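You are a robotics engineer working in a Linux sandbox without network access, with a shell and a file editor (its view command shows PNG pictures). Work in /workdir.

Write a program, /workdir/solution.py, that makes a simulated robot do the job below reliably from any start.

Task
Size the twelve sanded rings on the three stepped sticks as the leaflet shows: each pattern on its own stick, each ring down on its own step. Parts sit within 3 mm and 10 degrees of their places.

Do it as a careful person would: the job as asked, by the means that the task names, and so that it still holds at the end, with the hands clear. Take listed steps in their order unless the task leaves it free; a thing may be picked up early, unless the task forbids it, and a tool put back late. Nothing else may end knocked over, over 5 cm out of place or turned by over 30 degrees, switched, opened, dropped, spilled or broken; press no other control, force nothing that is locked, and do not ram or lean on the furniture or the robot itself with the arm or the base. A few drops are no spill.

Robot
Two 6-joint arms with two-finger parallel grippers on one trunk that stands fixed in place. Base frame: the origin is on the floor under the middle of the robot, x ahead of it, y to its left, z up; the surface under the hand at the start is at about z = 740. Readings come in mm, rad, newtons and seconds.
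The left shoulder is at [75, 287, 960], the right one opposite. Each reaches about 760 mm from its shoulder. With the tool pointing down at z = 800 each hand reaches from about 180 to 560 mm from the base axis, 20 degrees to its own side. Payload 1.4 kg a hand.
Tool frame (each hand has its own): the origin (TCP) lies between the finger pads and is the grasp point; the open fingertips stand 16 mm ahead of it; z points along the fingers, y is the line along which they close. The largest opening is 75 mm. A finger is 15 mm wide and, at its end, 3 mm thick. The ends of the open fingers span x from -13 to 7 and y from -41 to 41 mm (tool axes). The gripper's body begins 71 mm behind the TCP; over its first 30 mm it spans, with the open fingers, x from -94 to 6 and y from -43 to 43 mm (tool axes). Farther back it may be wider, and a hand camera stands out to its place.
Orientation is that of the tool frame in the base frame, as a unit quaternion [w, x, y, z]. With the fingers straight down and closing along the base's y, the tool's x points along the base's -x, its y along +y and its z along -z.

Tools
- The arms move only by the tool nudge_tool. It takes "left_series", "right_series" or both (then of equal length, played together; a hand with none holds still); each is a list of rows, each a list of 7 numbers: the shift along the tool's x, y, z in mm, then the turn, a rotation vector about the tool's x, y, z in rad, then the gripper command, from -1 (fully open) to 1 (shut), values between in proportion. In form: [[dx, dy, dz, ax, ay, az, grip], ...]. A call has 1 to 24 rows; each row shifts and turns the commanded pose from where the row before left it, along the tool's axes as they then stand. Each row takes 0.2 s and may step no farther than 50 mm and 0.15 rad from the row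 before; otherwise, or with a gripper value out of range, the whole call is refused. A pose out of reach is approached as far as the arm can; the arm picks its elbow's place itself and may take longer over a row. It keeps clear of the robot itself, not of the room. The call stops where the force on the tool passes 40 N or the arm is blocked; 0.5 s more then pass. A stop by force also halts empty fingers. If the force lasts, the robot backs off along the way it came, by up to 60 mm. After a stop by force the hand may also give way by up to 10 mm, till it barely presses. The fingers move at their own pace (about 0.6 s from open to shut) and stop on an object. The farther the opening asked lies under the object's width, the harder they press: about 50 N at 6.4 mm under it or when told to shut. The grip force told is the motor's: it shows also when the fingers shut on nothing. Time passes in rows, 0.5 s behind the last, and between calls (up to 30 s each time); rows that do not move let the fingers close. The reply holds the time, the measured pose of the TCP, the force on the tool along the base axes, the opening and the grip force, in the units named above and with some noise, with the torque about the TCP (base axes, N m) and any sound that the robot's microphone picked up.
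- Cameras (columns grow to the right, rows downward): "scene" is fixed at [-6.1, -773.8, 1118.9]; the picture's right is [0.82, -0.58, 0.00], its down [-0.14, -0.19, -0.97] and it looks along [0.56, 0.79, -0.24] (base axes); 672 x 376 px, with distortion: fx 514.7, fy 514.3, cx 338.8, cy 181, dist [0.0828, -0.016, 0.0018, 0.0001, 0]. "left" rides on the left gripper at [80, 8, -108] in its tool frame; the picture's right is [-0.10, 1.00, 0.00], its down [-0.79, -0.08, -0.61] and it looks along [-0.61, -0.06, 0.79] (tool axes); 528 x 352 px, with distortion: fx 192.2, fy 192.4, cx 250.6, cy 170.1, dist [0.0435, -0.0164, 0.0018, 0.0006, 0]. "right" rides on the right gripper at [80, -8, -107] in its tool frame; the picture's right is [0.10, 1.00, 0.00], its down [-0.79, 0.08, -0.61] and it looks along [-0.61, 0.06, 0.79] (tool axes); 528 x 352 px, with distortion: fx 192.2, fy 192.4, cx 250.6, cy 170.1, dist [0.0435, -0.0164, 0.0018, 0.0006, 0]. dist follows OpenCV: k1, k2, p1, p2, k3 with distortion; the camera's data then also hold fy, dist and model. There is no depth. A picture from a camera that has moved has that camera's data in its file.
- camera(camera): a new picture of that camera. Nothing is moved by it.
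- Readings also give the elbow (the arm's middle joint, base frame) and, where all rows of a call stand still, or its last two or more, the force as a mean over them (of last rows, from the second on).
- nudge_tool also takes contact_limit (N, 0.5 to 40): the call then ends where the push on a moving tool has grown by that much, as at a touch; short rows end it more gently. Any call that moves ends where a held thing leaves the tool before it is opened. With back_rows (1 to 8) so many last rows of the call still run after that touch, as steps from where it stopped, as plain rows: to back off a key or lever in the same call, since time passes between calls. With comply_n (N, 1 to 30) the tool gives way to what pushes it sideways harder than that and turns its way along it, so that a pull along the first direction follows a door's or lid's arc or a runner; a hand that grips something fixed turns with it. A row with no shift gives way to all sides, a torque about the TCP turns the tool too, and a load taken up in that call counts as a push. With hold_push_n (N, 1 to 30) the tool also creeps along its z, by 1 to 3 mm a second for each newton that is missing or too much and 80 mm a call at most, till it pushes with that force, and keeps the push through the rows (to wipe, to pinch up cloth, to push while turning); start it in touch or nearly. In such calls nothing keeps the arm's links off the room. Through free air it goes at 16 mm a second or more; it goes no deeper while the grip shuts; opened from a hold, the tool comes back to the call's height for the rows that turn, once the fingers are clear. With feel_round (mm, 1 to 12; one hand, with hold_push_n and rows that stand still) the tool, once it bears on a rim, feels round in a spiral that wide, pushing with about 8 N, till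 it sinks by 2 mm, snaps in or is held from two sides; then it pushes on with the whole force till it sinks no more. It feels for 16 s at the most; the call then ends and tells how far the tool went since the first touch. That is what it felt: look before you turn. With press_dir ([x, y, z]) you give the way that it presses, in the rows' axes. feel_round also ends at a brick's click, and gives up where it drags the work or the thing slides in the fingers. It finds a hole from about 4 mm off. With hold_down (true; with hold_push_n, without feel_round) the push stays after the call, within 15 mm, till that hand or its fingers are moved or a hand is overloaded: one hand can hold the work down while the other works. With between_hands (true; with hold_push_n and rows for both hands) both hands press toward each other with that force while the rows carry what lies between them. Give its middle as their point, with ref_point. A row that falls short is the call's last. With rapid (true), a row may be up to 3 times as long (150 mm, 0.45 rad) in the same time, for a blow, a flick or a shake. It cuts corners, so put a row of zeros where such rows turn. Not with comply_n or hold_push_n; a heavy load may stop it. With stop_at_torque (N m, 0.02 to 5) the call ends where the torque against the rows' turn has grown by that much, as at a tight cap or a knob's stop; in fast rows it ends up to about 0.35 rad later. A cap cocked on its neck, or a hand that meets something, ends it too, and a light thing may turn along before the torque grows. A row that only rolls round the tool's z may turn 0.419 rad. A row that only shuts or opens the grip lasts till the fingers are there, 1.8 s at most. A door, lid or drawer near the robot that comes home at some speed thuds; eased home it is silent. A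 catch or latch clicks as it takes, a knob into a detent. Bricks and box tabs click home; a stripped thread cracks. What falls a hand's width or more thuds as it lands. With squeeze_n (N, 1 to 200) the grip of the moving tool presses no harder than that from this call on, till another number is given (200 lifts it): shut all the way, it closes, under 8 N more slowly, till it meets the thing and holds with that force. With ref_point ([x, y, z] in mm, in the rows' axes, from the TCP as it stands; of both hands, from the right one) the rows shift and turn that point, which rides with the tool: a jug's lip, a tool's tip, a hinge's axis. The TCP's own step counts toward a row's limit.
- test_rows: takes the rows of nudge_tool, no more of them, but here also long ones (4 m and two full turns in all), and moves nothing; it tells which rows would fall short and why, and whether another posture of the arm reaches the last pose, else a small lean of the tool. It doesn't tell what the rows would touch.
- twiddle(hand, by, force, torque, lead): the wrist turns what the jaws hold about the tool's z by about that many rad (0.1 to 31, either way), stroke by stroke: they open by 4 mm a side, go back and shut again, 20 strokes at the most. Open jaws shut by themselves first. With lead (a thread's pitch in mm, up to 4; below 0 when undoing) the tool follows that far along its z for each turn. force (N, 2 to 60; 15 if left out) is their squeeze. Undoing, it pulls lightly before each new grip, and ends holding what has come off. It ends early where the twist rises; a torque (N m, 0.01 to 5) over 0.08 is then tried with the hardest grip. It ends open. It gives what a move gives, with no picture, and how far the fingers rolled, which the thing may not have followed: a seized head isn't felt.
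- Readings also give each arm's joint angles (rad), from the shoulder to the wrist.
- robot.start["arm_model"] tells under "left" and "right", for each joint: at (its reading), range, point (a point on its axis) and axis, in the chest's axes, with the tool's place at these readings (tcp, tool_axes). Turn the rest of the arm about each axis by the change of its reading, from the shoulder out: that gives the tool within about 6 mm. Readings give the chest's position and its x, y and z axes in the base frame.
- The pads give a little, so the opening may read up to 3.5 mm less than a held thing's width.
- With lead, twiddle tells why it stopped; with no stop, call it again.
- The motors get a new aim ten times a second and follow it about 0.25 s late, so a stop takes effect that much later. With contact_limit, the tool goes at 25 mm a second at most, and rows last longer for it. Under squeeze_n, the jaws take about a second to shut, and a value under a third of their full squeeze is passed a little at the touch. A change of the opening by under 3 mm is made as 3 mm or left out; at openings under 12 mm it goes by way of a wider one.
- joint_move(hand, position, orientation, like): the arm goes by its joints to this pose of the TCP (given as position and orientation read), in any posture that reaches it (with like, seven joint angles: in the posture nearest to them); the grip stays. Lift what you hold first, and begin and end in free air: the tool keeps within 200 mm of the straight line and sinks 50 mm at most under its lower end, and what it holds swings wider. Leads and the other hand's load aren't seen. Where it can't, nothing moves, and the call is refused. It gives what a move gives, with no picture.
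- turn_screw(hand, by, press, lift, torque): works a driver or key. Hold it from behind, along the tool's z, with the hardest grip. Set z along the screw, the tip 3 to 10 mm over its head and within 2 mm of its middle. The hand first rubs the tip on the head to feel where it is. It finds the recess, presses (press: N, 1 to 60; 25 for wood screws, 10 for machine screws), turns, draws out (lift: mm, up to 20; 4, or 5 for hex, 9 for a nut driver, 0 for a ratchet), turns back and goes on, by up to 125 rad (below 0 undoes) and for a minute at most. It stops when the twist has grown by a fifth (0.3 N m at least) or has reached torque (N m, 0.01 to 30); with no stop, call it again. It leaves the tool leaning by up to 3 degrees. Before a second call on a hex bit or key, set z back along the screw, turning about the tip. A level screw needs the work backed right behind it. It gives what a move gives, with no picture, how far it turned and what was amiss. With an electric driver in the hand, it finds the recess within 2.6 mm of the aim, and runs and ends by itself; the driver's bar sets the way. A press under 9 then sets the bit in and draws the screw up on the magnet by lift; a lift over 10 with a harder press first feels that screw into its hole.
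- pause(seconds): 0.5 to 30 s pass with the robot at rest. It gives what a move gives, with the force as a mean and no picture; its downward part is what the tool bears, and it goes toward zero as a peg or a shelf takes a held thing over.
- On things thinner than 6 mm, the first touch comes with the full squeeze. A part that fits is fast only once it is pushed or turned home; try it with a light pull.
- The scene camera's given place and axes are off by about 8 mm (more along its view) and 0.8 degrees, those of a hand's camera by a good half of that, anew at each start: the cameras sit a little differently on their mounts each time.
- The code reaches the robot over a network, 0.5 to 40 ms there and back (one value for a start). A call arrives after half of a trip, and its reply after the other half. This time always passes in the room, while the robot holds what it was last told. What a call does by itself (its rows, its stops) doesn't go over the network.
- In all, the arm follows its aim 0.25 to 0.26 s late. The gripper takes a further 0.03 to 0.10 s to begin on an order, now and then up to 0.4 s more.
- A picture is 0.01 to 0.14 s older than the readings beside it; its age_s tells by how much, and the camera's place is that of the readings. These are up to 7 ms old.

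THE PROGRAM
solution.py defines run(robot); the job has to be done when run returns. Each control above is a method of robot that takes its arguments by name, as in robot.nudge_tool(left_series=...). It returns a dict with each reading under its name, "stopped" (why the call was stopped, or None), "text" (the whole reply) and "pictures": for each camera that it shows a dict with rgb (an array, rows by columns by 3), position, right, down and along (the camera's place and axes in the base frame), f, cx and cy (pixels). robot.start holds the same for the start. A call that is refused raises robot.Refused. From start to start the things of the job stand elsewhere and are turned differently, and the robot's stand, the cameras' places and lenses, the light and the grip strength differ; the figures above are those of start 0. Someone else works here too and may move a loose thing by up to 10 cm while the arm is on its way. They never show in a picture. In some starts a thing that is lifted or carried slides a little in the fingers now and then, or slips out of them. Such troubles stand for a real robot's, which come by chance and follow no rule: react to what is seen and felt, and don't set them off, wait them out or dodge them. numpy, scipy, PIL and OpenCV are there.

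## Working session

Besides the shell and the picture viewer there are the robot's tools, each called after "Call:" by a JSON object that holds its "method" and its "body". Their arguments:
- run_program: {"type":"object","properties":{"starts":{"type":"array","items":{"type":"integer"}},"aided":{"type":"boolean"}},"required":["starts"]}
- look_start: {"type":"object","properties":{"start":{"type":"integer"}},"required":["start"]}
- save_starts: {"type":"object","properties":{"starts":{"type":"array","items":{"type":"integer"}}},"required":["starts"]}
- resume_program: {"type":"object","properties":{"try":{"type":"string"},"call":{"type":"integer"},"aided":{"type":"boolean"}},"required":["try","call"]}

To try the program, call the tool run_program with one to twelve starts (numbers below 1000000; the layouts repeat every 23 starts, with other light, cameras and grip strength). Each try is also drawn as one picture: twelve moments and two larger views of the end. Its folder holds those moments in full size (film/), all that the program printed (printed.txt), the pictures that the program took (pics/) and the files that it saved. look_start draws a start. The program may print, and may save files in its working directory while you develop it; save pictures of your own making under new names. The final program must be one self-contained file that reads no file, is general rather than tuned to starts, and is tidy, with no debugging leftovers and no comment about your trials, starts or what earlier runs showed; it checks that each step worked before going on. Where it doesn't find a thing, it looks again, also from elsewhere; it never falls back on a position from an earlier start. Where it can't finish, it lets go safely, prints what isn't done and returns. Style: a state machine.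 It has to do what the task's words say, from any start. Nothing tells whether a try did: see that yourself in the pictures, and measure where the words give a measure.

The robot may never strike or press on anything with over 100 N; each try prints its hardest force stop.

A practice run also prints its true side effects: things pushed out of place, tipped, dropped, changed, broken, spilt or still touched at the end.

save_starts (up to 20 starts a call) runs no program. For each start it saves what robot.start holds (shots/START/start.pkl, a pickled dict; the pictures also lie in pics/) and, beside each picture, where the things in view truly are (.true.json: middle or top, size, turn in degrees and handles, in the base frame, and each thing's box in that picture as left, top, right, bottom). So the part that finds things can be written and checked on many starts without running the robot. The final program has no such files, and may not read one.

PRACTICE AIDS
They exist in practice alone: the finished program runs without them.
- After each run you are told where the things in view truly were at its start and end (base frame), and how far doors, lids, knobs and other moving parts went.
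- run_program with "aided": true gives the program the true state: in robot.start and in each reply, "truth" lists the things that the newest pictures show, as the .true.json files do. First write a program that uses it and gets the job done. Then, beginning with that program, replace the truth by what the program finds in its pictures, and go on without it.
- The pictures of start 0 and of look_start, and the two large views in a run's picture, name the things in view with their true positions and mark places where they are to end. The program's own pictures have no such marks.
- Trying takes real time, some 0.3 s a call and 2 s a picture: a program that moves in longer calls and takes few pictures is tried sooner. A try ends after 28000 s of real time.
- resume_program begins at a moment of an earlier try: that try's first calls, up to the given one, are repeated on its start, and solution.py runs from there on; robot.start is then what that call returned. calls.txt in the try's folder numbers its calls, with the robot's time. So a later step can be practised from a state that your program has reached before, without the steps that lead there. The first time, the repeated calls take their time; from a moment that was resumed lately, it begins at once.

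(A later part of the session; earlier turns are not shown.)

View /workdir/v/a.png

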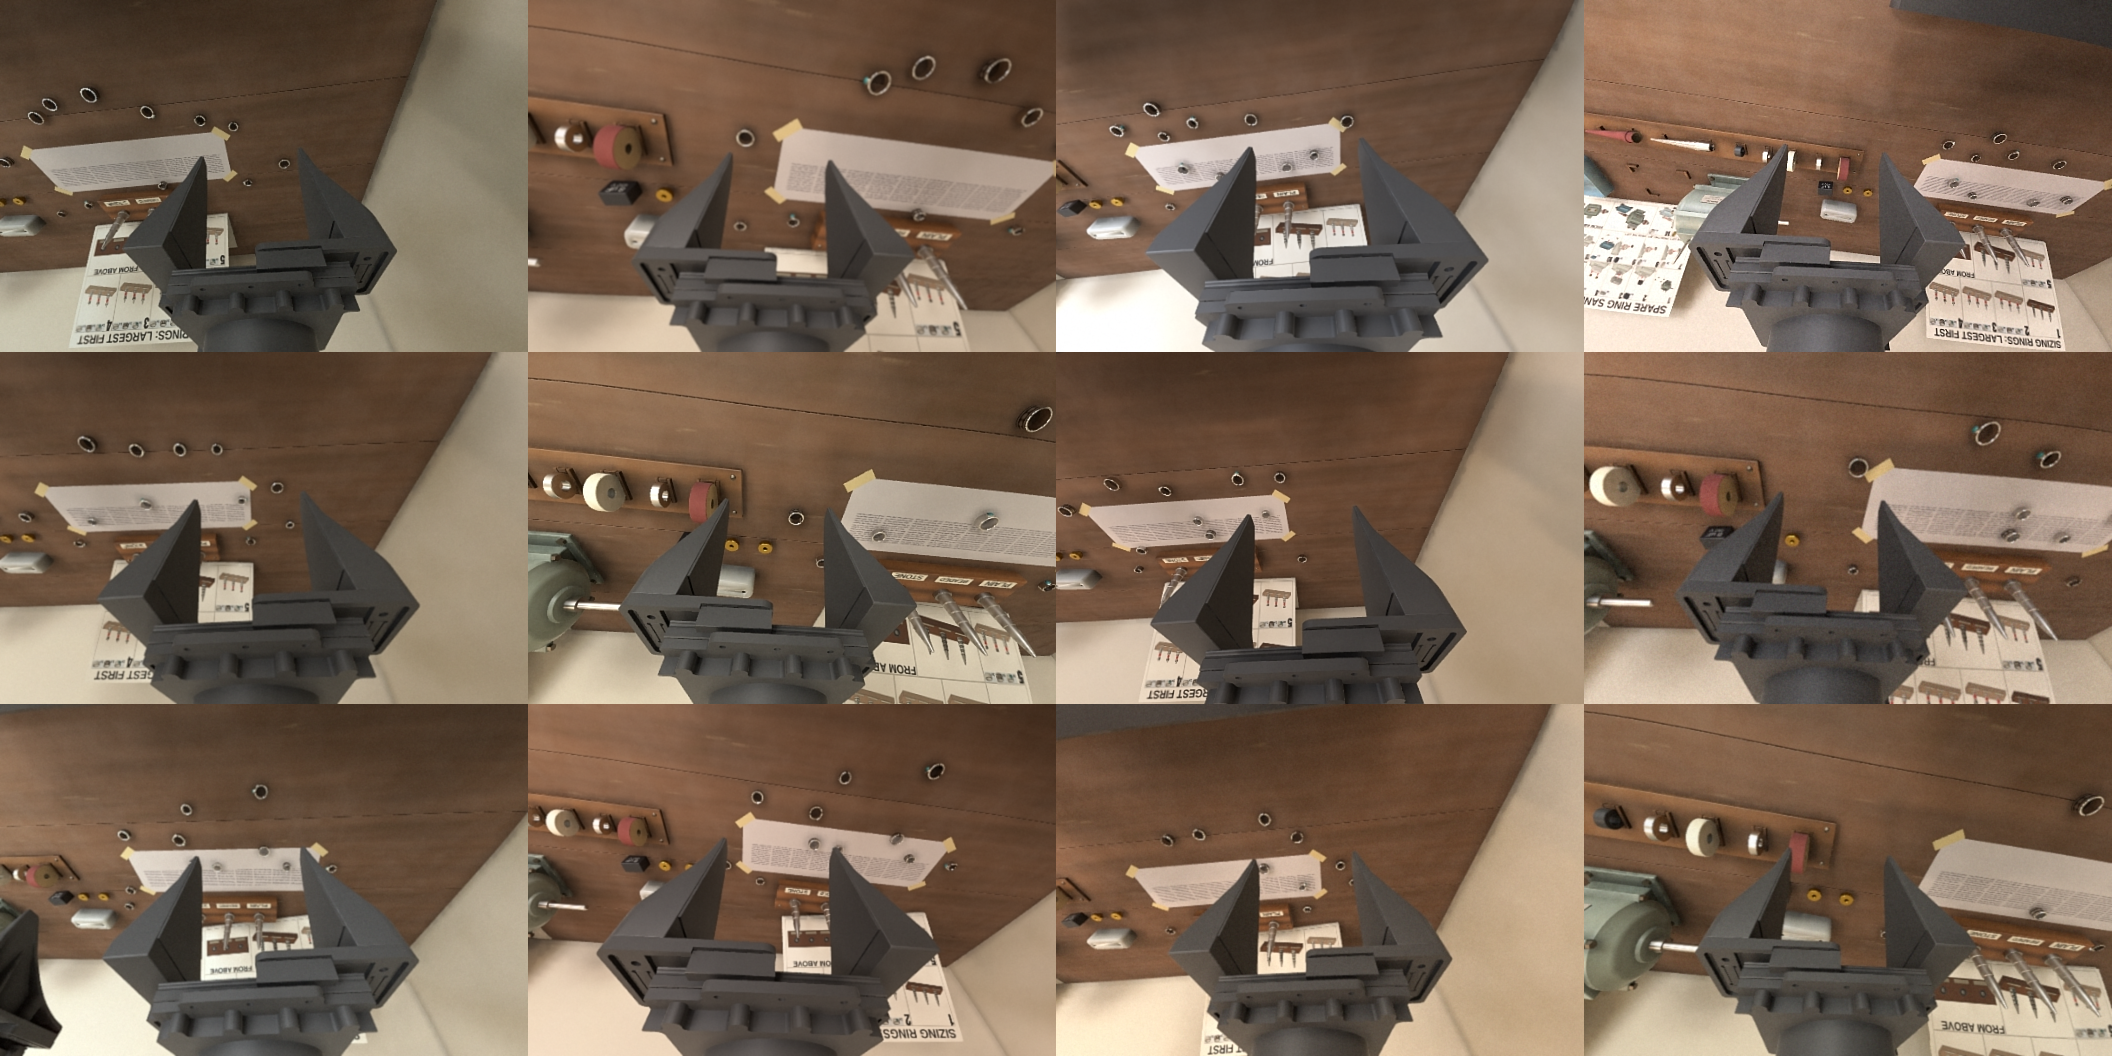

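View /workdir/runs/003_start3/pics/000_scene.png

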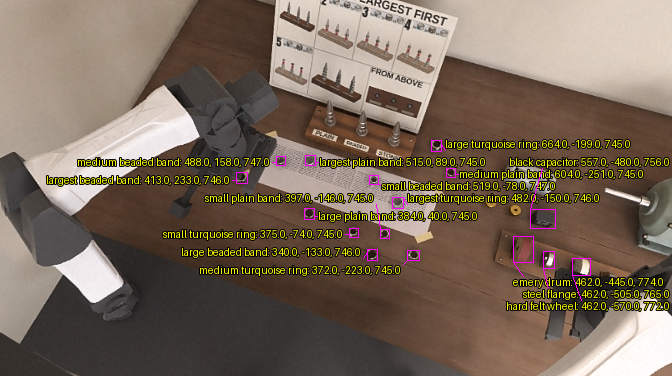

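```bash
mkdir -p /workdir/dev; cd /workdir/dev; cat > kin.py <<'EOF'
import numpy as np, cv2, pickle
from scipy.spatial.transform import Rotation as Rot
def unit(v): v=np.asarray(v,float); return v/np.linalg.norm(v)
def rotv(v): return cv2.Rodrigues(np.asarray(v,float))[0]
def logr(R): return Rot.from_matrix(R).as_rotvec()
def quat2R(q): return Rot.from_quat([q[1],q[2],q[3],q[0]]).as_matrix()
def R2quat(R):
    x,y,z,w=Rot.from_matrix(R).as_quat(); return [w,x,y,z]
def tool_R(yaw,tilt,roll=0.0):
    """heading yaw, tilt forward from straight down"""
    R0=np.diag([-1.,1,-1])
    return rotv([0,0,yaw])@rotv([0,-tilt,0])@R0@rotv([0,0,roll])
J=[0,1,3,4,5,6]
class Chain:
    def __init__(s,start,side):
        m=start['arm_model'][side]
        C=np.array(start['chest axes']).T; c=np.array(start['chest position'])
        s.at=np.array(m['at'])[J]; s.rng=np.array(m['range'])[J]
        s.pt=np.array(m['point'])[J]@C.T+c; s.ax=np.array([unit(a) for a in np.array(m['axis'])[J]])@C.T
        s.tcp=C@np.array(m['tcp'])+c
        U,_,Vt=np.linalg.svd(C@np.array(m['tool_axes']).T); s.R=U@Vt
    def fk(s,q,full=False):
        R=np.eye(3); t=np.zeros(3); P=[];A=[]
        for i in range(6):
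            P.append(R@s.pt[i]+t); A.append(R@s.ax[i])
            Ri=rotv(s.ax[i]*(q[i]-s.at[i]))
            t=t+R@(s.pt[i]-Ri@s.pt[i]); R=R@Ri
        if full: return R@s.tcp+t,R@s.R,np.array(P),np.array(A)
        return R@s.tcp+t,R@s.R
    def ik(s,p,R,q0=None,it=60):
        q=np.array(s.at if q0 is None else q0,float)
        for _ in range(it):
            p1,R1,P,A=s.fk(q,True)
            e=np.r_[p-p1,200*logr(R@R1.T)]
            if np.linalg.norm(e)<0.05: break
            Jm=np.vstack([np.cross(A,p1-P).T,200*A.T])
            dq=Jm.T@np.linalg.solve(Jm@Jm.T+100*np.eye(6),e)
            q=np.clip(q+dq*min(1,0.4/np.abs(dq).max()),s.rng[:,0],s.rng[:,1])
        return q,np.linalg.norm(e)
EOF
python3 -c "
from kin import *
np.set_printoptions(precision=2,suppress=True,linewidth=150)
s=pickle.load(open('../shots/0/start.pkl','rb'))
c=Chain(s,'right')
print(c.fk(c.at))
for z in [750,790,880]:
  for th in [0,15,25,30,35,40,45,50,60]:
    ok=[]
    for r in range(150,800,5):
        q,e=c.ik(np.array([60+r,-300,z]),tool_R(0,np.radians(th)))
        if e<0.5: ok.append((r,q))
    print(z,th,ok[0][0],ok[-1][0],ok[-1][1], ok[-5][1])
"
cd ..; python3 -c "
import pickle,numpy as np
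np.set_printoptions(precision=1,suppress=True,linewidth=150)
import sys; sys.path.insert(0,'dev')
from kin import *
for i in range(23):
    s=pickle.load(open(f'shots/{i}/start.pkl','rb'))
    o=[]
    for h in ['left','right']:
        R=quat2R(s[h+'_orientation']); p=s['pictures'][h]
        o+= [R.T@(p['position']-s[h+'_position']), np.degrees(logr(R.T@np.array([p['right'],p['down'],p['along']]).T)),p['f'],p['dist'][0]]
    print(i,*o)
"
```

```text
(array([ 254.84, -102.7 , 1015.8 ]), array([[-1.  , -0.  ,  0.01],
       [-0.  ,  1.  ,  0.  ],
       [-0.01,  0.  , -1.  ]]))
750 0 150 490 [-0.    1.44  0.39  1.31  1.57 -0.  ] [-0.    1.23  0.82  1.1   1.57 -0.  ]
750 15 150 555 [-0.    1.5   0.25  1.13  1.57 -0.  ] [-0.    1.23  0.8   0.85  1.57 -0.  ]
750 25 165 595 [-0.    1.43  0.43  0.85  1.57 -0.  ] [-0.    1.23  0.83  0.65  1.57 -0.  ]
750 30 185 615 [-0.    1.43  0.46  0.74  1.57 -0.  ] [-0.    1.24  0.84  0.54  1.57 -0.  ]
750 35 210 635 [-0.    1.44  0.46  0.63  1.57 -0.  ] [-0.    1.25  0.84  0.44  1.57 -0.  ]
750 40 230 655 [-0.    1.48  0.42  0.55  1.57 -0.  ] [-0.    1.28  0.83  0.34  1.57 -0.  ]
750 45 245 675 [-0.    1.57  0.28  0.51  1.57 -0.  ] [-0.    1.32  0.8   0.24  1.57 -0.  ]
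750 50 260 690 [-0.    1.53  0.4   0.33  1.57 -0.  ] [-0.    1.33  0.82  0.12  1.57 -0.  ]
750 60 325 720 [-0.    1.67  0.24  0.18  1.57 -0.  ] [-0.    1.4   0.8  -0.1   1.57 -0.  ]
790 0 150 485 [-0.    1.34  0.44  1.37  1.57 -0.  ] [-0.    1.14  0.83  1.17  1.57 -0.  ]
790 15 150 550 [-0.    1.37  0.35  1.16  1.57 -0.  ] [-0.    1.15  0.81  0.93  1.57 -0.  ]
790 25 150 590 [-0.    1.32  0.48  0.9   1.57 -0.  ] [-0.    1.14  0.85  0.72  1.57 -0.  ]
790 30 165 615 [-0.    1.45  0.24  0.92  1.57 -0.  ] [-0.    1.18  0.79  0.65  1.57 -0.  ]
790 35 190 635 [-0.    1.43  0.33  0.78  1.57 -0.  ] [-0.    1.19  0.8   0.54  1.57 -0.  ]
790 40 215 655 [-0.    1.45  0.31  0.68  1.57 -0.  ] [-0.    1.21  0.8   0.43  1.57 -0.  ]
790 45 240 670 [-0.    1.39  0.49  0.48  1.57 -0.  ] [-0.    1.21  0.85  0.29  1.57 -0.  ]
790 50 260 690 [-0.    1.45  0.41  0.41  1.57 -0.  ] [-0.    1.25  0.82  0.2   1.57 -0.  ]
790 60 295 720 [-0.    1.5   0.43  0.16  1.57 -0.  ] [-0.    1.31  0.83 -0.04  1.57 -0.  ]
880 0 150 460 [-0.    1.1   0.56  1.49  1.57 -0.  ] [-0.    0.93  0.87  1.34  1.57 -0.  ]
880 15 150 530 [-0.    1.25  0.24  1.39  1.57 -0.  ] [-0.    0.97  0.77  1.13  1.57 -0.  ]
880 25 150 570 [-0.    1.15  0.47  1.08  1.57 -0.  ] [-0.    0.96  0.83  0.91  1.57 -0.  ]
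880 30 150 595 [-0.    1.21  0.36  1.04  1.57 -0.  ] [-0.    0.99  0.8   0.83  1.57 -0.  ]
880 35 150 615 [-0.    1.18  0.46  0.89  1.57 -0.  ] [-0.    0.99  0.83  0.71  1.57 -0.  ]
880 40 150 640 [-0.    1.31  0.24  0.89  1.57 -0.  ] [-0.    1.03  0.79  0.62  1.57 -0.  ]
880 45 150 660 [-0.    1.28  0.34  0.73  1.57 -0.  ] [-0.    1.05  0.8   0.51  1.57 -0.  ]
880 50 150 680 [-0.    1.31  0.34  0.62  1.57 -0.  ] [-0.    1.08  0.8   0.39  1.57 -0.  ]
880 60 240 715 [-0.    1.35  0.39  0.36  1.57 -0.  ] [-0.    1.13  0.81  0.15  1.57 -0.  ]
0 [  79.5    8.1 -107.6] [-28.5 -31.3  91.8] 192.2 0.0435 [  80.4   -7.6 -108.2] [-30.7 -27.7  81.1] 192.2 0.0435
1 [  80.4    8.6 -107.1] [-28.3 -31.4  91.6] 192.2 0.0435 [  80.2   -7.9 -108.3] [-30.6 -27.6  81. ] 192.2 0.0435
2 [  80.6    8.1 -107.4] [-28.6 -31.4  91.7] 192.2 0.0435 [  79.8   -8.  -108.6] [-30.6 -27.8  81.1] 192.2 0.0435
3 [  80.1    7.2 -107.7] [-28.3 -31.5  91.7] 192.2 0.0435 [  79.3   -8.  -108.7] [-30.5 -27.8  81.2] 192.2 0.0435
4 [  79.9    7.  -107.7] [-28.5 -31.3  91.7] 192.2 0.0435 [  79.3   -7.7 -109. ] [-30.6 -27.7  81.1] 192.2 0.0435
5 [  79.5    7.5 -107.6] [-28.5 -31.4  91.7] 192.2 0.0435 [  79.4   -7.8 -108.9] [-30.5 -27.7  81. ] 192.2 0.0435
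6 [  79.4    7.7 -107.6] [-28.4 -31.5  91.8] 192.2 0.0435 [  80.    -7.4 -108.3] [-30.5 -27.7  81.1] 192.2 0.0435
7 [  78.9    7.8 -107.8] [-28.3 -31.2  91.6] 192.2 0.0435 [  79.4   -7.5 -108.5] [-30.5 -27.6  80.9] 192.2 0.0435
8 [  81.3    7.1 -106.8] [-28.5 -31.4  91.7] 192.2 0.0435 [  79.5   -8.2 -108.8] [-30.6 -27.7  81.1] 192.2 0.0435
9 [  80.     8.  -107.8] [-28.5 -31.3  91.7] 192.2 0.0435 [  79.7   -7.7 -108.8] [-30.5 -27.7  81.1] 192.2 0.0435
10 [  79.9    7.2 -107.6] [-28.4 -31.5  91.7] 192.2 0.0435 [  79.7   -8.  -108.4] [-30.5 -27.8  81.1] 192.2 0.0435
11 [  80.7    7.3 -107.6] [-28.5 -31.2  91.7] 192.2 0.0435 [  79.9   -8.4 -109. ] [-30.6 -27.6  81.1] 192.2 0.0435
12 [  79.5    8.2 -107.9] [-28.5 -31.4  91.8] 192.2 0.0435 [  79.9   -7.8 -108.6] [-30.6 -27.7  81.1] 192.2 0.0435
13 [  80.6    8.2 -107.4] [-28.5 -31.4  91.6] 192.2 0.0435 [  79.9   -8.  -108.7] [-30.5 -27.7  81.1] 192.2 0.0435
14 [  79.     7.5 -107.8] [-28.5 -31.2  91.8] 192.2 0.0435 [  79.8   -7.5 -108.7] [-30.6 -27.6  81.1] 192.2 0.0435
15 [  80.3    8.6 -107.7] [-28.4 -31.4  91.7] 192.2 0.0435 [  79.9   -8.2 -108.7] [-30.5 -27.7  81. ] 192.2 0.0435
16 [  80.6    7.8 -107.6] [-28.5 -31.4  91.7] 192.2 0.0435 [  80.    -8.6 -108.4] [-30.6 -27.8  81. ] 192.2 0.0435
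17 [  79.1    7.7 -107.7] [-28.6 -31.4  91.7] 192.2 0.0435 [  79.3   -7.6 -108.7] [-30.6 -27.7  81.1] 192.2 0.0435
18 [  80.1    6.9 -107.7] [-28.4 -31.3  91.8] 192.2 0.0435 [  79.2   -8.  -108.6] [-30.6 -27.7  81.2] 192.2 0.0435
19 [  80.3    7.3 -107.7] [-28.5 -31.3  91.8] 192.2 0.0435 [  79.4   -8.3 -108.2] [-30.6 -27.7  81.2] 192.2 0.0435
20 [  80.     8.7 -107.6] [-28.4 -31.3  91.7] 192.2 0.0435 [  80.3   -7.7 -108.5] [-30.6 -27.8  81.1] 192.2 0.0435
21 [  80.3    7.  -107.5] [-28.5 -31.3  91.7] 192.2 0.0435 [  79.6   -7.9 -108.4] [-30.6 -27.7  81.1] 192.2 0.0435
22 [  79.5    7.4 -107.7] [-28.5 -31.3  91.8] 192.2 0.0435 [  79.6   -7.7 -108.4] [-30.6 -27.7  81.1] 192.2 0.0435
```

```bash
cd /workdir/dev; cat > exlib.py <<'EOF'
import time
np.set_printoptions(precision=2,suppress=True,linewidth=170)
class Ex:
    def __init__(s,robot):
        s.r=robot; s.last=robot.start; s.log=[('start',{},robot.start)]
        s.cmd={h:(np.array(robot.start[h+'_position']),quat2R(robot.start[h+'_orientation'])) for h in ('left','right')}
        s.grip={'left':-1,'right':-1}
    def call(s,name,**k):
        o=getattr(s.r,name)(**k); s.log.append((name,k,o))
        if 'left_position' in o: s.last=o
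        return o
    def pose(s,h): return np.array(s.last[h+'_position']),quat2R(s.last[h+'_orientation'])
    def go(s,h,p,R,grip=None,step=30,rstep=0.1,rest=1,**k):
        p=np.array(p,float); p0,R0=s.cmd[h]
        if grip is not None: s.grip[h]=grip
        w=logr(R0.T@R); n=max(1,int(np.ceil(max(np.linalg.norm(p-p0)/step,np.linalg.norm(w)/rstep))))
        rows=[[*(R0@rotv(w*i/n)).T@(p-p0)/n,*(w/n),s.grip[h]] for i in range(n)]+[[0]*6+[s.grip[h]]]*rest
        rows=[[float(x) for x in r] for r in rows]
        for i in range(0,len(rows),24): o=s.call('nudge_tool',**{h+'_series':rows[i:i+24]},**k)
        s.cmd[h]=(p,R)
        pm,Rm=s.pose(h)
        print(h,'to',p,'err',pm-p,np.degrees(logr(Rm@R.T)),'F',o[h+'_ft_force'],'open',o[h+'_opening'],o['stopped'],list(o['pictures']),'t',o['clock'])
        return o
    def pic(s,c): 
        o=s.call('camera',camera=c); print('pic',len(s.log)-1,c); return o
    def save(s): pickle.dump(s.log,open('log.pkl','wb'))
EOF
cat > e1.py <<'EOF'
def run(robot):
    e=Ex(robot); d=np.radians
    print([k for k in dir(robot) if not k.startswith('_')])
    try:
        o=e.go('left',[280,350,1000],tool_R(0,0)); print(o['text'])
        o=e.go('right',[350,-150,980],tool_R(d(25),d(20))); print(o['text'])
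        o=e.pic('right'); print(o['text'])
        for p,y,t in [([450,-100,950],25,20),([520,-60,930],25,30),([600,-20,950],25,45),([620,-40,930],25,45),([560,-40,900],25,45),([520,-60,850],25,45),([520,-60,810],25,45),([450,-100,810],25,30),([365,-143,810],25,30),([365,-143,790],25,10),([365,-143,790],25,45)]:
            e.go('right',p,tool_R(d(y),d(t))); e.pic('right')
        e.pic('scene')
        o=e.call('test_rows',right_series=[[0,0,400,0,0,0,-1]]); print(o)
    finally: e.save()
EOF
cat kin.py exlib.py e1.py > ../solution.py
```

```text
(no output)
```

Call:
{"method": "run_program", "body": {"starts": [0], "aided": true}}

```text
start 0: the program ran to its end; ended at 21 s after 27 calls; force stops 0; side effects: none; picture: runs/004_start0/film.png
truly, at the start (base frame, mm): largest plain band middle [517.0, 121.0, 745.0], turned 99.0 degrees; large plain band middle [479.0, -122.0, 745.0], turned 105.0 degrees; medium plain band middle [482.0, 33.0, 745.0], turned -5.0 degrees; small plain band middle [521.0, 199.0, 745.0], turned -5.0 degrees; largest beaded band middle [365.0, -143.0, 746.0], turned 76.0 degrees; large beaded band middle [511.0, -321.0, 746.0], turned -103.0 degrees; medium beaded band middle [343.0, -96.0, 746.0], turned 87.0 degrees; small beaded band middle [496.0, -259.0, 746.0], turned 173.0 degrees; largest turquoise ring middle [623.0, -203.0, 745.0], turned 110.0 degrees; large turquoise ring middle [553.0, -63.0, 746.0], turned -72.0 degrees; medium turquoise ring middle [352.0, 63.0, 745.0], turned -132.0 degrees; small turquoise ring middle [322.0, -52.0, 745.0], turned 62.0 degrees
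truly, at the end (base frame, mm): largest plain band middle [517.0, 121.0, 745.0], turned 99.0 degrees; large plain band middle [479.0, -122.0, 745.0], turned 105.0 degrees; medium plain band middle [482.0, 33.0, 745.0], turned -5.0 degrees; small plain band middle [521.0, 199.0, 745.0], turned -5.0 degrees; largest beaded band middle [365.0, -143.0, 746.0], turned 76.0 degrees; large beaded band middle [511.0, -321.0, 746.0], turned -103.0 degrees; medium beaded band middle [343.0, -96.0, 746.0], turned 87.0 degrees; small beaded band middle [496.0, -259.0, 746.0], turned 173.0 degrees; largest turquoise ring middle [623.0, -203.0, 745.0], turned 110.0 degrees; large turquoise ring middle [553.0, -63.0, 746.0], turned -72.0 degrees; medium turquoise ring middle [352.0, 63.0, 745.0], turned -132.0 degrees; small turquoise ring middle [322.0, -52.0, 745.0], turned 62.0 degrees; brass thumb nut middle [557.0, -360.0, 748.0], turned 90.0 degrees; emery drum middle [462.0, -445.0, 774.0], turned -90.0 degrees; brass thumb nut middle [557.0, -418.0, 748.0], turned 90.0 degrees; steel flange middle [462.0, -505.0, 765.0], turned -90.0 degrees
at its end (1 is at the shoulder); short by 15.0 mm and 0.0 rad; no clear posture reaches the last pose from here)', 'truth': [{'name': 'largest plain band', 'centre': [517.0, 121.0, 745.0], 'size': [25.0, 25.0, 10.0], 'yaw': 99.0, 'tilt': 0, 'foot_top_z': [740.0, 750.0]}, {'name': 'large plain band', 'centre': [479.0, -122.0, 745.0], 'size': [23.0, 23.0, 10.0], 'yaw': 105.0, 'tilt': 0, 'foot_top_z': [740.0, 750.0]}, {'name': 'medium plain band', 'centre': [482.0, 33.0, 745.0], 'size': [21.0, 21.0, 10.0], 'yaw': -5.0, 'tilt': 0, 'foot_top_z': [740.0, 750.0]}, {'name': 'small plain band', 'centre': [521.0, 199.0, 745.0], 'size': [19.0, 19.0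, 10.0], 'yaw': -5.0, 'tilt': 0, 'foot_top_z': [740.0, 750.0]}, {'name': 'largest beaded band', 'centre': [365.0, -143.0, 746.0], 'size': [25.0, 25.0, 12.0], 'yaw': 76.0, 'tilt': 0, 'foot_top_z': [740.0, 752.0]}, {'name': 'large beaded band', 'centre': [511.0, -321.0, 746.0], 'size': [23.0, 23.0, 12.0], 'yaw': -103.0, 'tilt': 0, 'foot_top_z': [740.0, 752.0]}, {'name': 'medium beaded band', 'centre': [343.0, -96.0, 746.0], 'size': [21.0, 21.0, 12.0], 'yaw': 87.0, 'tilt': 0, 'foot_top_z': [740.0, 752.0]}, {'name': 'small beaded band', 'centre': [496.0, -259.0, 746.0], 'size': [19.0, 19.0, 12.0], 'yaw': 173.0, 'tilt': 0, 'foot_top_z': [740.0, 752.0]}, {'name': 'largest turquoise ring', 'centre': [623.0, -203.0, 745.0], 'size': [25.0, 29.0, 11.0], 'yaw': 110.0, 'tilt': 0, 'foot_top_z': [740.0, 751.0]}, {'name': 'large turquoise ring', 'centre': [553.0, -63.0, 746.0], 'size': [23.0, 27.0, 11.0], 'yaw': -72.0, 'tilt': 2, 'foot_top_z': [740.0, 752.0]}, {'name': 'medium turquoise ring', 'centre': [352.0, 63.0, 745.0], 'size': [21.0, 25.0, 11.0], 'yaw': -132.0, 'tilt': 0, 'foot_top_z': [740.0, 751.0]}, {'name': 'small turquoise ring', 'centre': [322.0, -52.0, 745.0], 'size': [19.0, 23.0, 11.0], 'yaw': 62.0, 'tilt': 0, 'foot_top_z': [740.0, 751.0]}, {'name': 'brass thumb nut', 'centre': [557.0, -360.0, 748.0], 'size': [23.0, 23.0, 16.0], 'yaw': 90.0, 'tilt': 0, 'foot_top_z': [740.0, 756.0]}, {'name': 'emery drum', 'centre': [462.0, -445.0, 774.0], 'size': [53.0, 53.0, 20.0], 'yaw': -90.0, 'tilt': 90, 'foot_top_z': [748.0, 801.0]}, {'name': 'brass thumb nut', 'centre': [557.0, -418.0, 748.0], 'size': [23.0, 23.0, 16.0], 'yaw': 90.0, 'tilt': 0, 'foot_top_z': [740.0, 756.0]}, {'name': 'steel flange', 'centre': [462.0, -505.0, 765.0], 'size': [33.0, 33.0, 10.0], 'yaw': -90.0, 'tilt':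 90, 'foot_top_z': [748.0, 781.0]}], 'pictures': {}}
```

```bash
cd /workdir; ls runs/004_start0 runs/004_start0/*/; cut -c1-700 runs/004_start0/printed.txt; cat runs/004_start0/calls.txt | cut -c1-200
```

```text
runs/004_start0:
calls.txt
film
film.png
log.pkl
pics
printed.txt
solution.py

runs/004_start0/film/:
00_0s.png
01_0s.png
02_6s.png
03_6s.png
04_12s.png
05_12s.png
06_17s.png
07_17s.png
08_21s.png
09_21s.png
10_21s.png
11_21s.png

runs/004_start0/pics/:
000_left.json
000_left.png
000_right.json
000_right.png
000_scene.json
000_scene.png
003_right.json
003_right.png
006_right.json
006_right.png
008_right.json
008_right.png
010_right.json
010_right.png
012_right.json
012_right.png
015_right.json
015_right.png
017_right.json
017_right.png
019_right.json
019_right.png
021_right.json
021_right.png
024_right.json
024_right.png
026_right.json
026_right.png
028_right.json
028_right.png
029_scene.json
029_scene.png
['Refused', 'start']
left to [ 280.  350. 1000.] err [-5.6 -2.2 -0.1] [0.   1.03 0.34] F [-2.1, 0.4, -0.7] open 75.0 None [] t 2.6
clock: 2.6
left_position: [274.4, 347.8, 999.9]
left_orientation: [-0.009, -0.003, 1.0, 0.0]
left_ft_force: [-2.1, 0.4, -0.7]
left_moment: [0.0, -0.03, 0.06]
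left_opening: 75.0
left_grip_force: 0.1
left_joint angles: [-0.182, -0.019, 0.0, 1.768, 1.408, 1.574, -0.178]
left_elbow: [75.0, 303.0, 1224.0]
right_position: [254.9, -103.0, 1016.0]
right_orientation: [0.007, -0.001, 1.0, 0.002]
right_ft_force: [0.2, 0.3, 0.1]
right_moment: [0.0, 0.01, -0.04]
right_opening: 75.0
right_grip_force: 0.0
right_joint angles: [0.693, 0.14, 0.0, 1.531, 1.457, 1.576, 0.691]
right_elbow: [104.0, -264.0, 1221.0]
left joints allow a turn about the tool's z of: [1.92, -2.443]
chest position: [-0.1, 0.1, 959.8]
chest axes: [[1.0, 0.0, 0.0], [0.0, 1.0, 0.0], [0.0, 0.0, 1.0]]
right to [ 350. -150.  980.] err [-0.3 -1.5 -2.6] [-0.98  0.57 -0.28] F [-1.0, 0.2, 0.2] open 75.0 None [] t 4.5
clock: 4.5
left_position: [274.6, 347.8, 1000.0]
left_orientation: [-0.009, -0.003, 1.0, 0.0]
left_ft_force: [-1.6, -0.2, -0.7]
left_moment: [-0.02, 0.05, -0.01]
left_opening: 75.0
left_grip_force: 0.0
left_joint angles: [-0.182, -0.019, 0.0, 1.768, 1.408, 1.574, -0.178]
left_elbow: [75.0, 303.0, 1224.0]
right_position: [349.7, -151.5, 977.4]
right_orientation: [0.163, -0.212, 0.963, 0.03]
right_ft_force: [-1.0, 0.2, 0.2]
right_moment: [-0.04, -0.01, -0.03]
right_opening: 75.0
right_grip_force: 0.1
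right_joint angles: [0.482, 0.063, 0.0, 1.766, 0.981, 1.599, 0.045]
right_elbow: [93.1, -282.9, 1223.1]
right joints allow a turn about the tool's z of: [2.094, -2.094]
chest position: [-0.1, 0.1, 959.8]
chest axes: [[1.0, 0.0, 0.0], [0.0, 1.0, 0.0], [0.0, 0.0, 1.0]]
pic 3 right
taken
right to [ 450. -100.  950.] err [-0.6 -0.1  2. ] [-0.25 -1.04 -0.35] F [-3.9, -1.8, -1.3] open 75.0 None [] t 6.1
pic 5 right
right to [520. -60. 930.] err [-4.  -2.3  2.7] [-0.09  0.28  0.12] F [-4.2, -2.2, -1.1] open 75.0 None [] t 7.5
pic 7 right
right to [600. -20. 950.] err [-2.9 -1.1  2.5] [ 0.1   0.51 -0.16] F [-2.9, -2.1, -0.6] open 75.0 None [] t 9.0
pic 9 right
right to [620. -40. 930.] err [-3.9 -2.6  2.3] [-0.4   0.55 -0.5 ] F [-4.2, -1.0, -0.7] open 75.0 None [] t 10.2
pic 11 right
right to [560. -40. 900.] err [ 0.3 -0.4 -7.9] [-0.51  1.07  0.4 ] F [3.0, 1.7, 0.2] open 75.0 None [] t 11.6
pic 13 right
right to [520. -60. 850.] err [-1.1 -0.8 -8.1] [-0.52  1.32  0.3 ] F [2.9, 1.3, -0.8] open 75.0 None [] t 13.0
pic 15 right
right to [520. -60. 810.] err [4.1 2.1 9.7] [ 0.44 -0.62  0.26] F [-0.7, 0.6, 1.9] open 75.0 None [] t 14.2
pic 17 right
right to [ 450. -100.  810.] err [ 1.7  2.3 -5.4] [-0.13 -0.07  0.07] F [1.8, 1.9, -1.6] open 75.0 None [] t 15.5
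pic 19 right
right to [ 365. -143.  810.] err [-2.9 -1.1 -4.4] [-0.74  1.    0.11] F [1.1, -0.4, -0.6] open 75.0 None [] t 17.1
pic 21 right
right to [ 365. -143.  790.] err [0.1 0.2 2.2] [ 0.17 -0.78  0.15] F [-1.3, -0.2, -0.1] open 75.0 None [] t 18.7
pic 23 right
right to [ 365. -143.  790.] err [-1.3 -0.1 -2.9] [-0.04  0.95 -0.05] F [1.9, 0.5, -0.6] open 75.0 None [] t 20.9
pic 25 right
pic 26 scene
{'stopped': None, 'text': 'right hand would fall short: row 1 (row 1: joint 2 at its end (1 is at the shoulder); short by 15.0 mm and 0.0 rad; no clear posture reaches the last pose from here)', 'right hand would fall short': 'row 1 (row 1: joint 2 at its end (1 is at the shoulder); short by 15.0 mm and 0.0 rad; no clear posture reaches the last pose from here)', 'truth': [{'name': 'largest plain band', 'centre': [517.0, 121.0, 745.0], 'size': [25.0, 25.0, 10.0], 'yaw': 99.0, 'tilt': 0, 'foot_top_z': [740.0, 750.0]}, {'name': 'large plain band', 'centre': [479.0, -122.0, 745.0], 'size': [23.0, 23.0, 10.0], 'yaw': 105.0, 'tilt': 0, 'foot_top_z': [740.0, 750.0]}, {'name': 'medium plain band', 
1 2.6 s nudge_tool
2 4.5 s nudge_tool
3 4.5 s camera
4 6.1 s nudge_tool
5 6.1 s camera
6 7.5 s nudge_tool
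7 7.5 s camera
8 9.0 s nudge_tool
9 9.1 s camera
10 10.2 s nudge_tool
11 10.2 s camera
12 11.6 s nudge_tool
13 11.6 s camera
14 13.0 s nudge_tool
15 13.0 s camera
16 14.2 s nudge_tool
17 14.2 s camera
18 15.5 s nudge_tool
19 15.6 s camera
20 17.1 s nudge_tool
21 17.1 s camera
22 18.7 s nudge_tool
23 18.7 s camera
24 20.9 s nudge_tool
25 20.9 s camera
26 20.9 s camera
27 21.0 s test_rows
```

View /workdir/runs/004_start0/film.png

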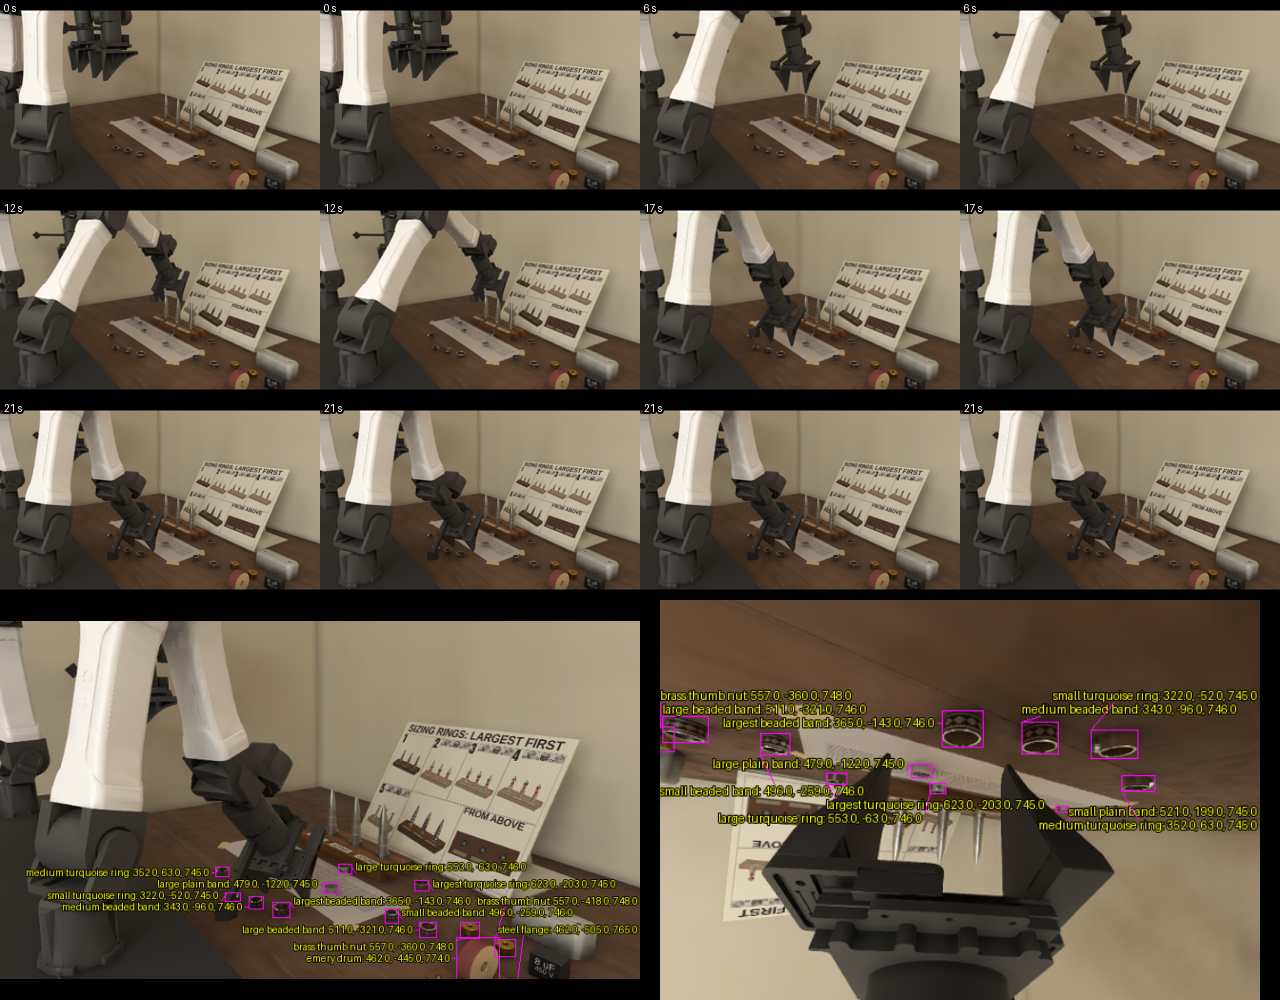

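```bash
cd /workdir; cat > dev/mont.py <<'EOF'
import cv2, numpy as np, sys, glob
def mont(ims,cols=3,scale=1.0,flip=True,labels=None,out='/workdir/v/a.png'):
    L=[]
    for i,im in enumerate(ims):
        if flip: im=im[::-1,::-1]
        im=cv2.resize(np.ascontiguousarray(im),None,fx=scale,fy=scale,interpolation=cv2.INTER_CUBIC)
        if labels is not None: cv2.putText(im,str(labels[i]),(3,12),0,0.45,(0,255,255),1)
        L.append(im)
    H=max(x.shape[0] for x in L); W=max(x.shape[1] for x in L)
    L=[np.pad(x,((0,H-x.shape[0]),(0,W-x.shape[1]),(0,0))) for x in L]
    while len(L)%cols: L.append(L[0]*0)
    cv2.imwrite(out,np.vstack([np.hstack(L[i:i+cols]) for i in range(0,len(L),cols)]))
if __name__=='__main__':
    fs=sys.argv[3:]
    mont([cv2.imread(f) for f in fs],int(sys.argv[1]),float(sys.argv[2]),labels=[f.split('/')[-1] for f in fs])
EOF
python3 dev/mont.py 3 1.25 $(ls runs/004_start0/pics/0*_right.png | tail -12)
```

```text
(no output)
```

View /workdir/v/a.png

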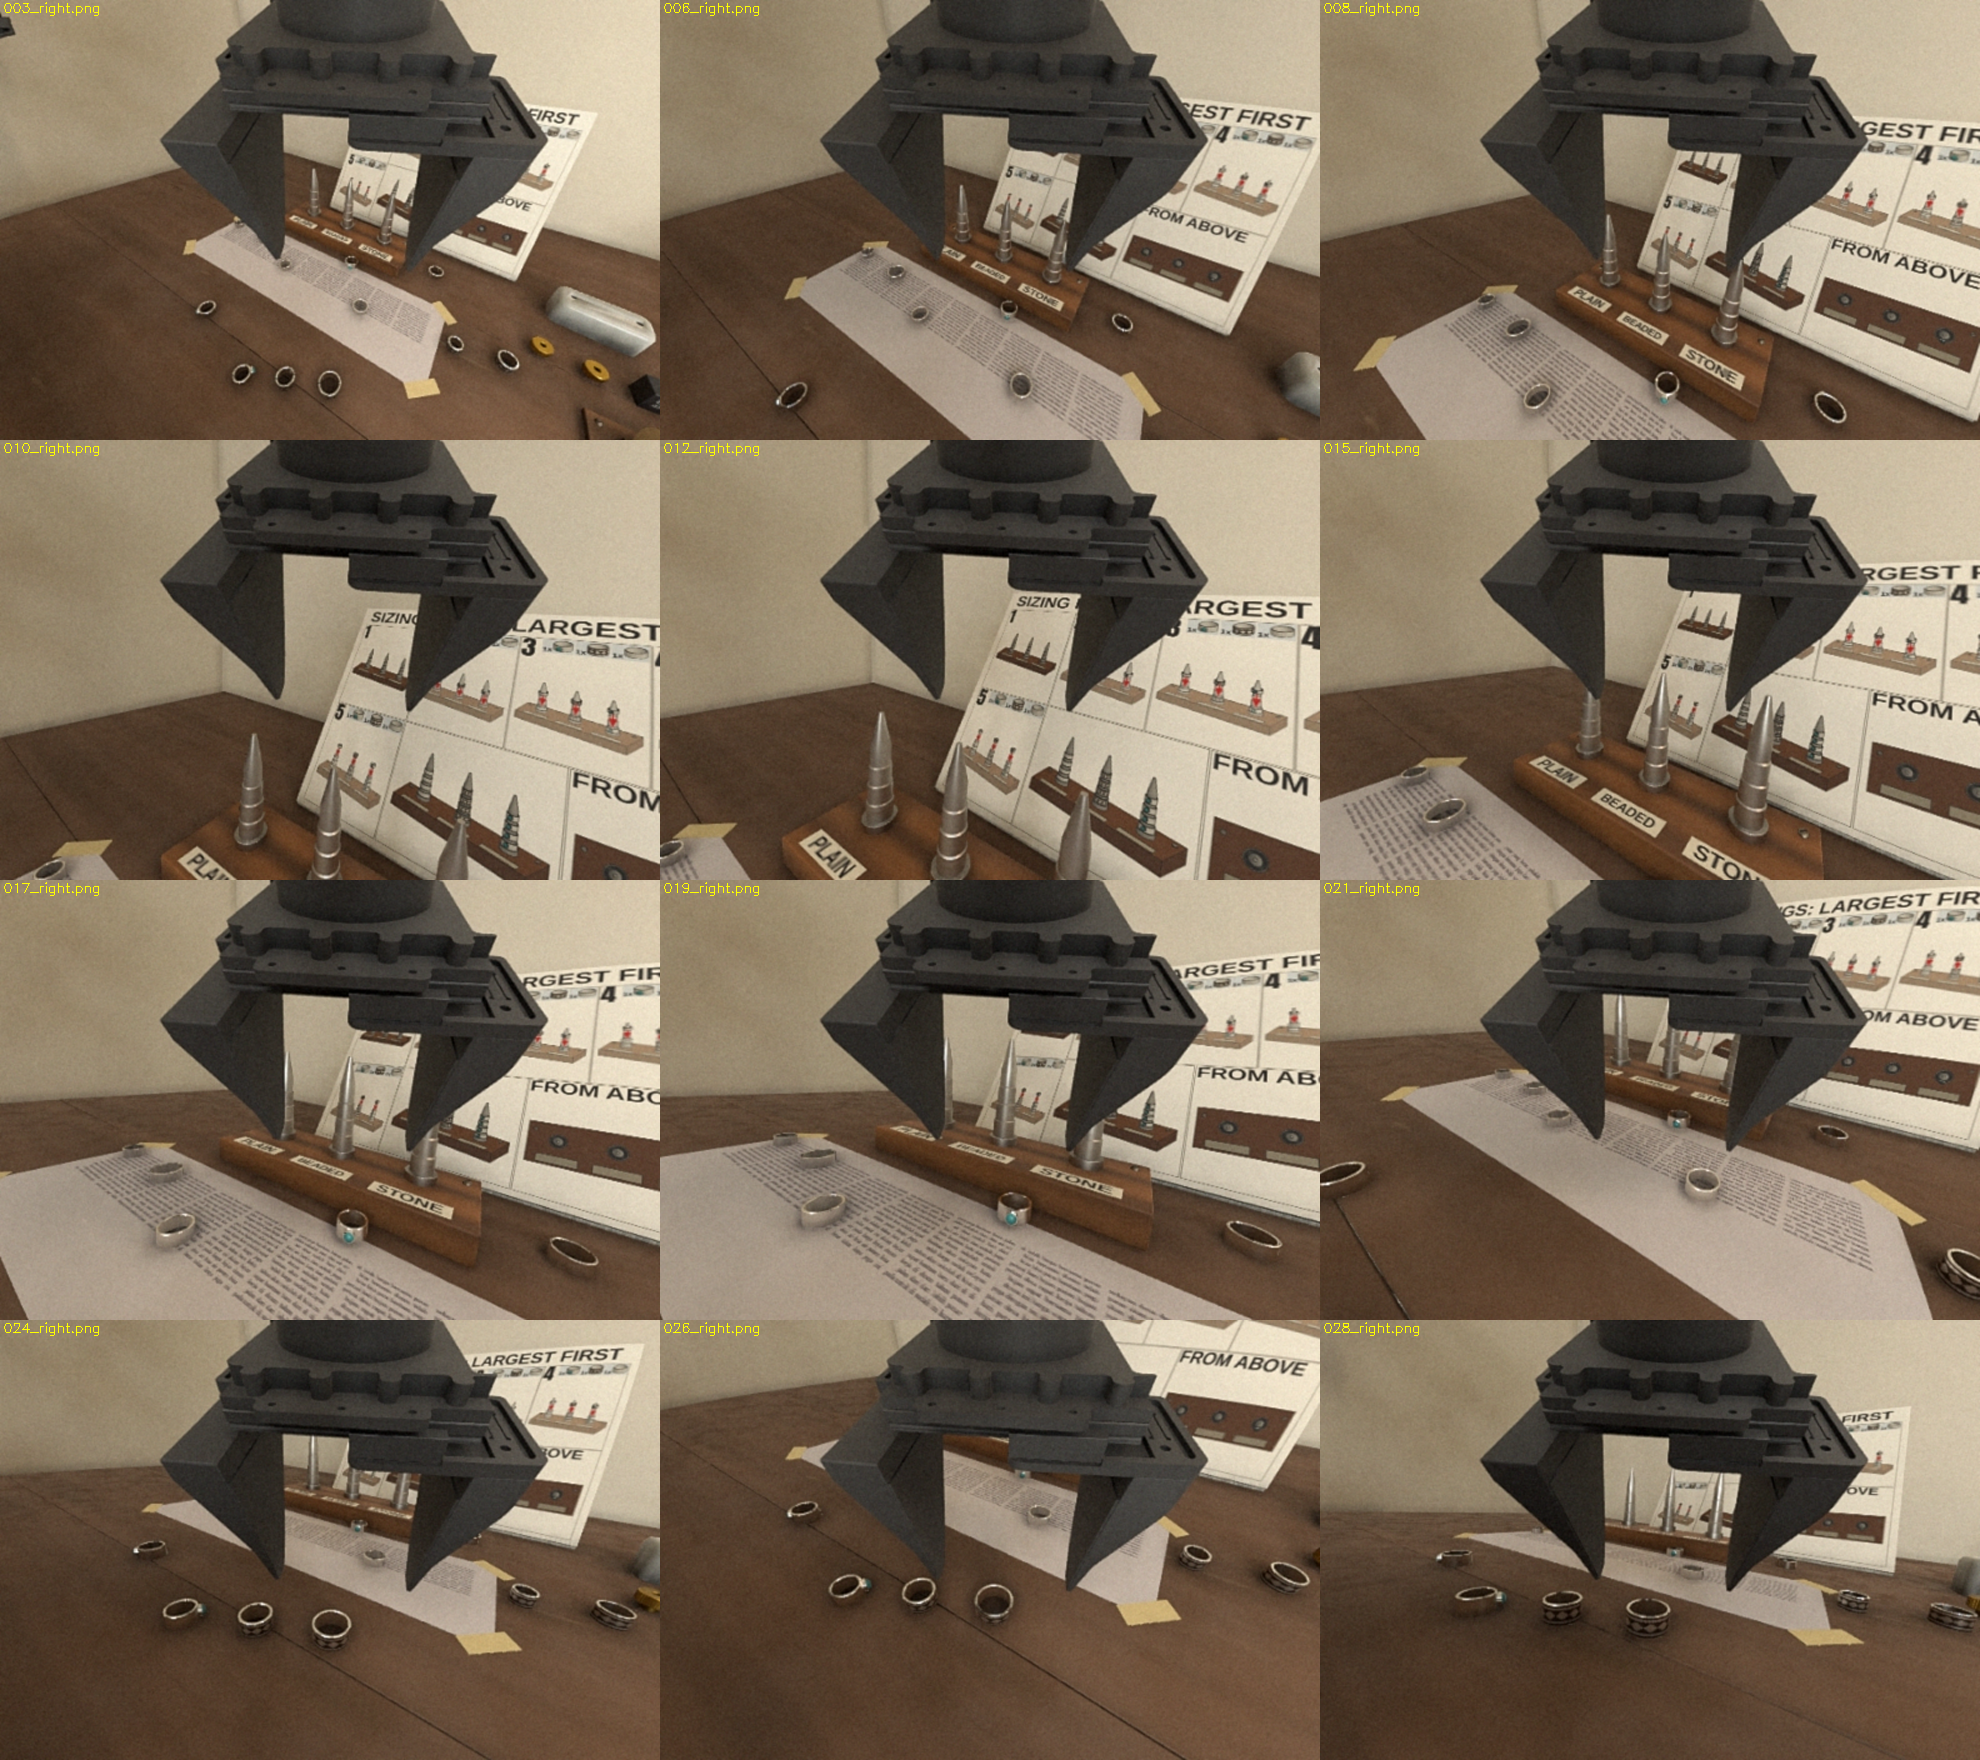

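```bash
cd /workdir; python3 -c "
import pickle,cv2
L=pickle.load(open('runs/004_start0/log.pkl','rb'))
print(L[5][2].keys()); print(L[5][2]['truth'][:3]); print(L[4][2]['truth'][:2]); print(L[4][2].keys())
import sys; sys.path.insert(0,'dev')
from mont import *
a=cv2.imread('runs/004_start0/pics/012_right.png')[::-1,::-1][150:352,230:528]
b=cv2.imread('runs/004_start0/pics/008_right.png')[::-1,::-1][130:332,230:528]
mont([a,b],1,5,False)
"; cat runs/004_start0/pics/012_right.json
```

```text
dict_keys(['stopped', 'text', 'taken', 'truth', 'pictures'])
[{'name': 'largest plain band', 'centre': [517.0, 121.0, 745.0], 'size': [25.0, 25.0, 10.0], 'yaw': 99.0, 'tilt': 0, 'foot_top_z': [740.0, 750.0]}, {'name': 'large plain band', 'centre': [479.0, -122.0, 745.0], 'size': [23.0, 23.0, 10.0], 'yaw': 105.0, 'tilt': 0, 'foot_top_z': [740.0, 750.0]}, {'name': 'medium plain band', 'centre': [482.0, 33.0, 745.0], 'size': [21.0, 21.0, 10.0], 'yaw': -5.0, 'tilt': 0, 'foot_top_z': [740.0, 750.0]}]
[{'name': 'largest plain band', 'centre': [517.0, 121.0, 745.0], 'size': [25.0, 25.0, 10.0], 'yaw': 99.0, 'tilt': 0, 'foot_top_z': [740.0, 750.0]}, {'name': 'large plain band', 'centre': [479.0, -122.0, 745.0], 'size': [23.0, 23.0, 10.0], 'yaw': 105.0, 'tilt': 0, 'foot_top_z': [740.0, 750.0]}]
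dict_keys(['stopped', 'text', 'clock', 'left_position', 'left_orientation', 'left_ft_force', 'left_moment', 'left_opening', 'left_grip_force', 'left_joint angles', 'left_elbow', 'right_position', 'right_orientation', 'right_ft_force', 'right_moment', 'right_opening', 'right_grip_force', 'right_joint angles', 'right_elbow', "right joints allow a turn about the tool's z of", 'chest position', 'chest axes', 'truth', 'pictures'])
{"position": [498.5, -104.5, 954.0], "right": [-0.4776, 0.8759, -0.0694], "down": [0.0892, 0.1269, 0.9879], "along": [0.874, 0.4656, -0.1387], "f": 192.2, "cx": 250.6, "cy": 170.1, "fy": 192.4, "dist": [0.0435, -0.0164, 0.0018, 0.0006, 0], "model": "radial", "age_s": 0.096}
```

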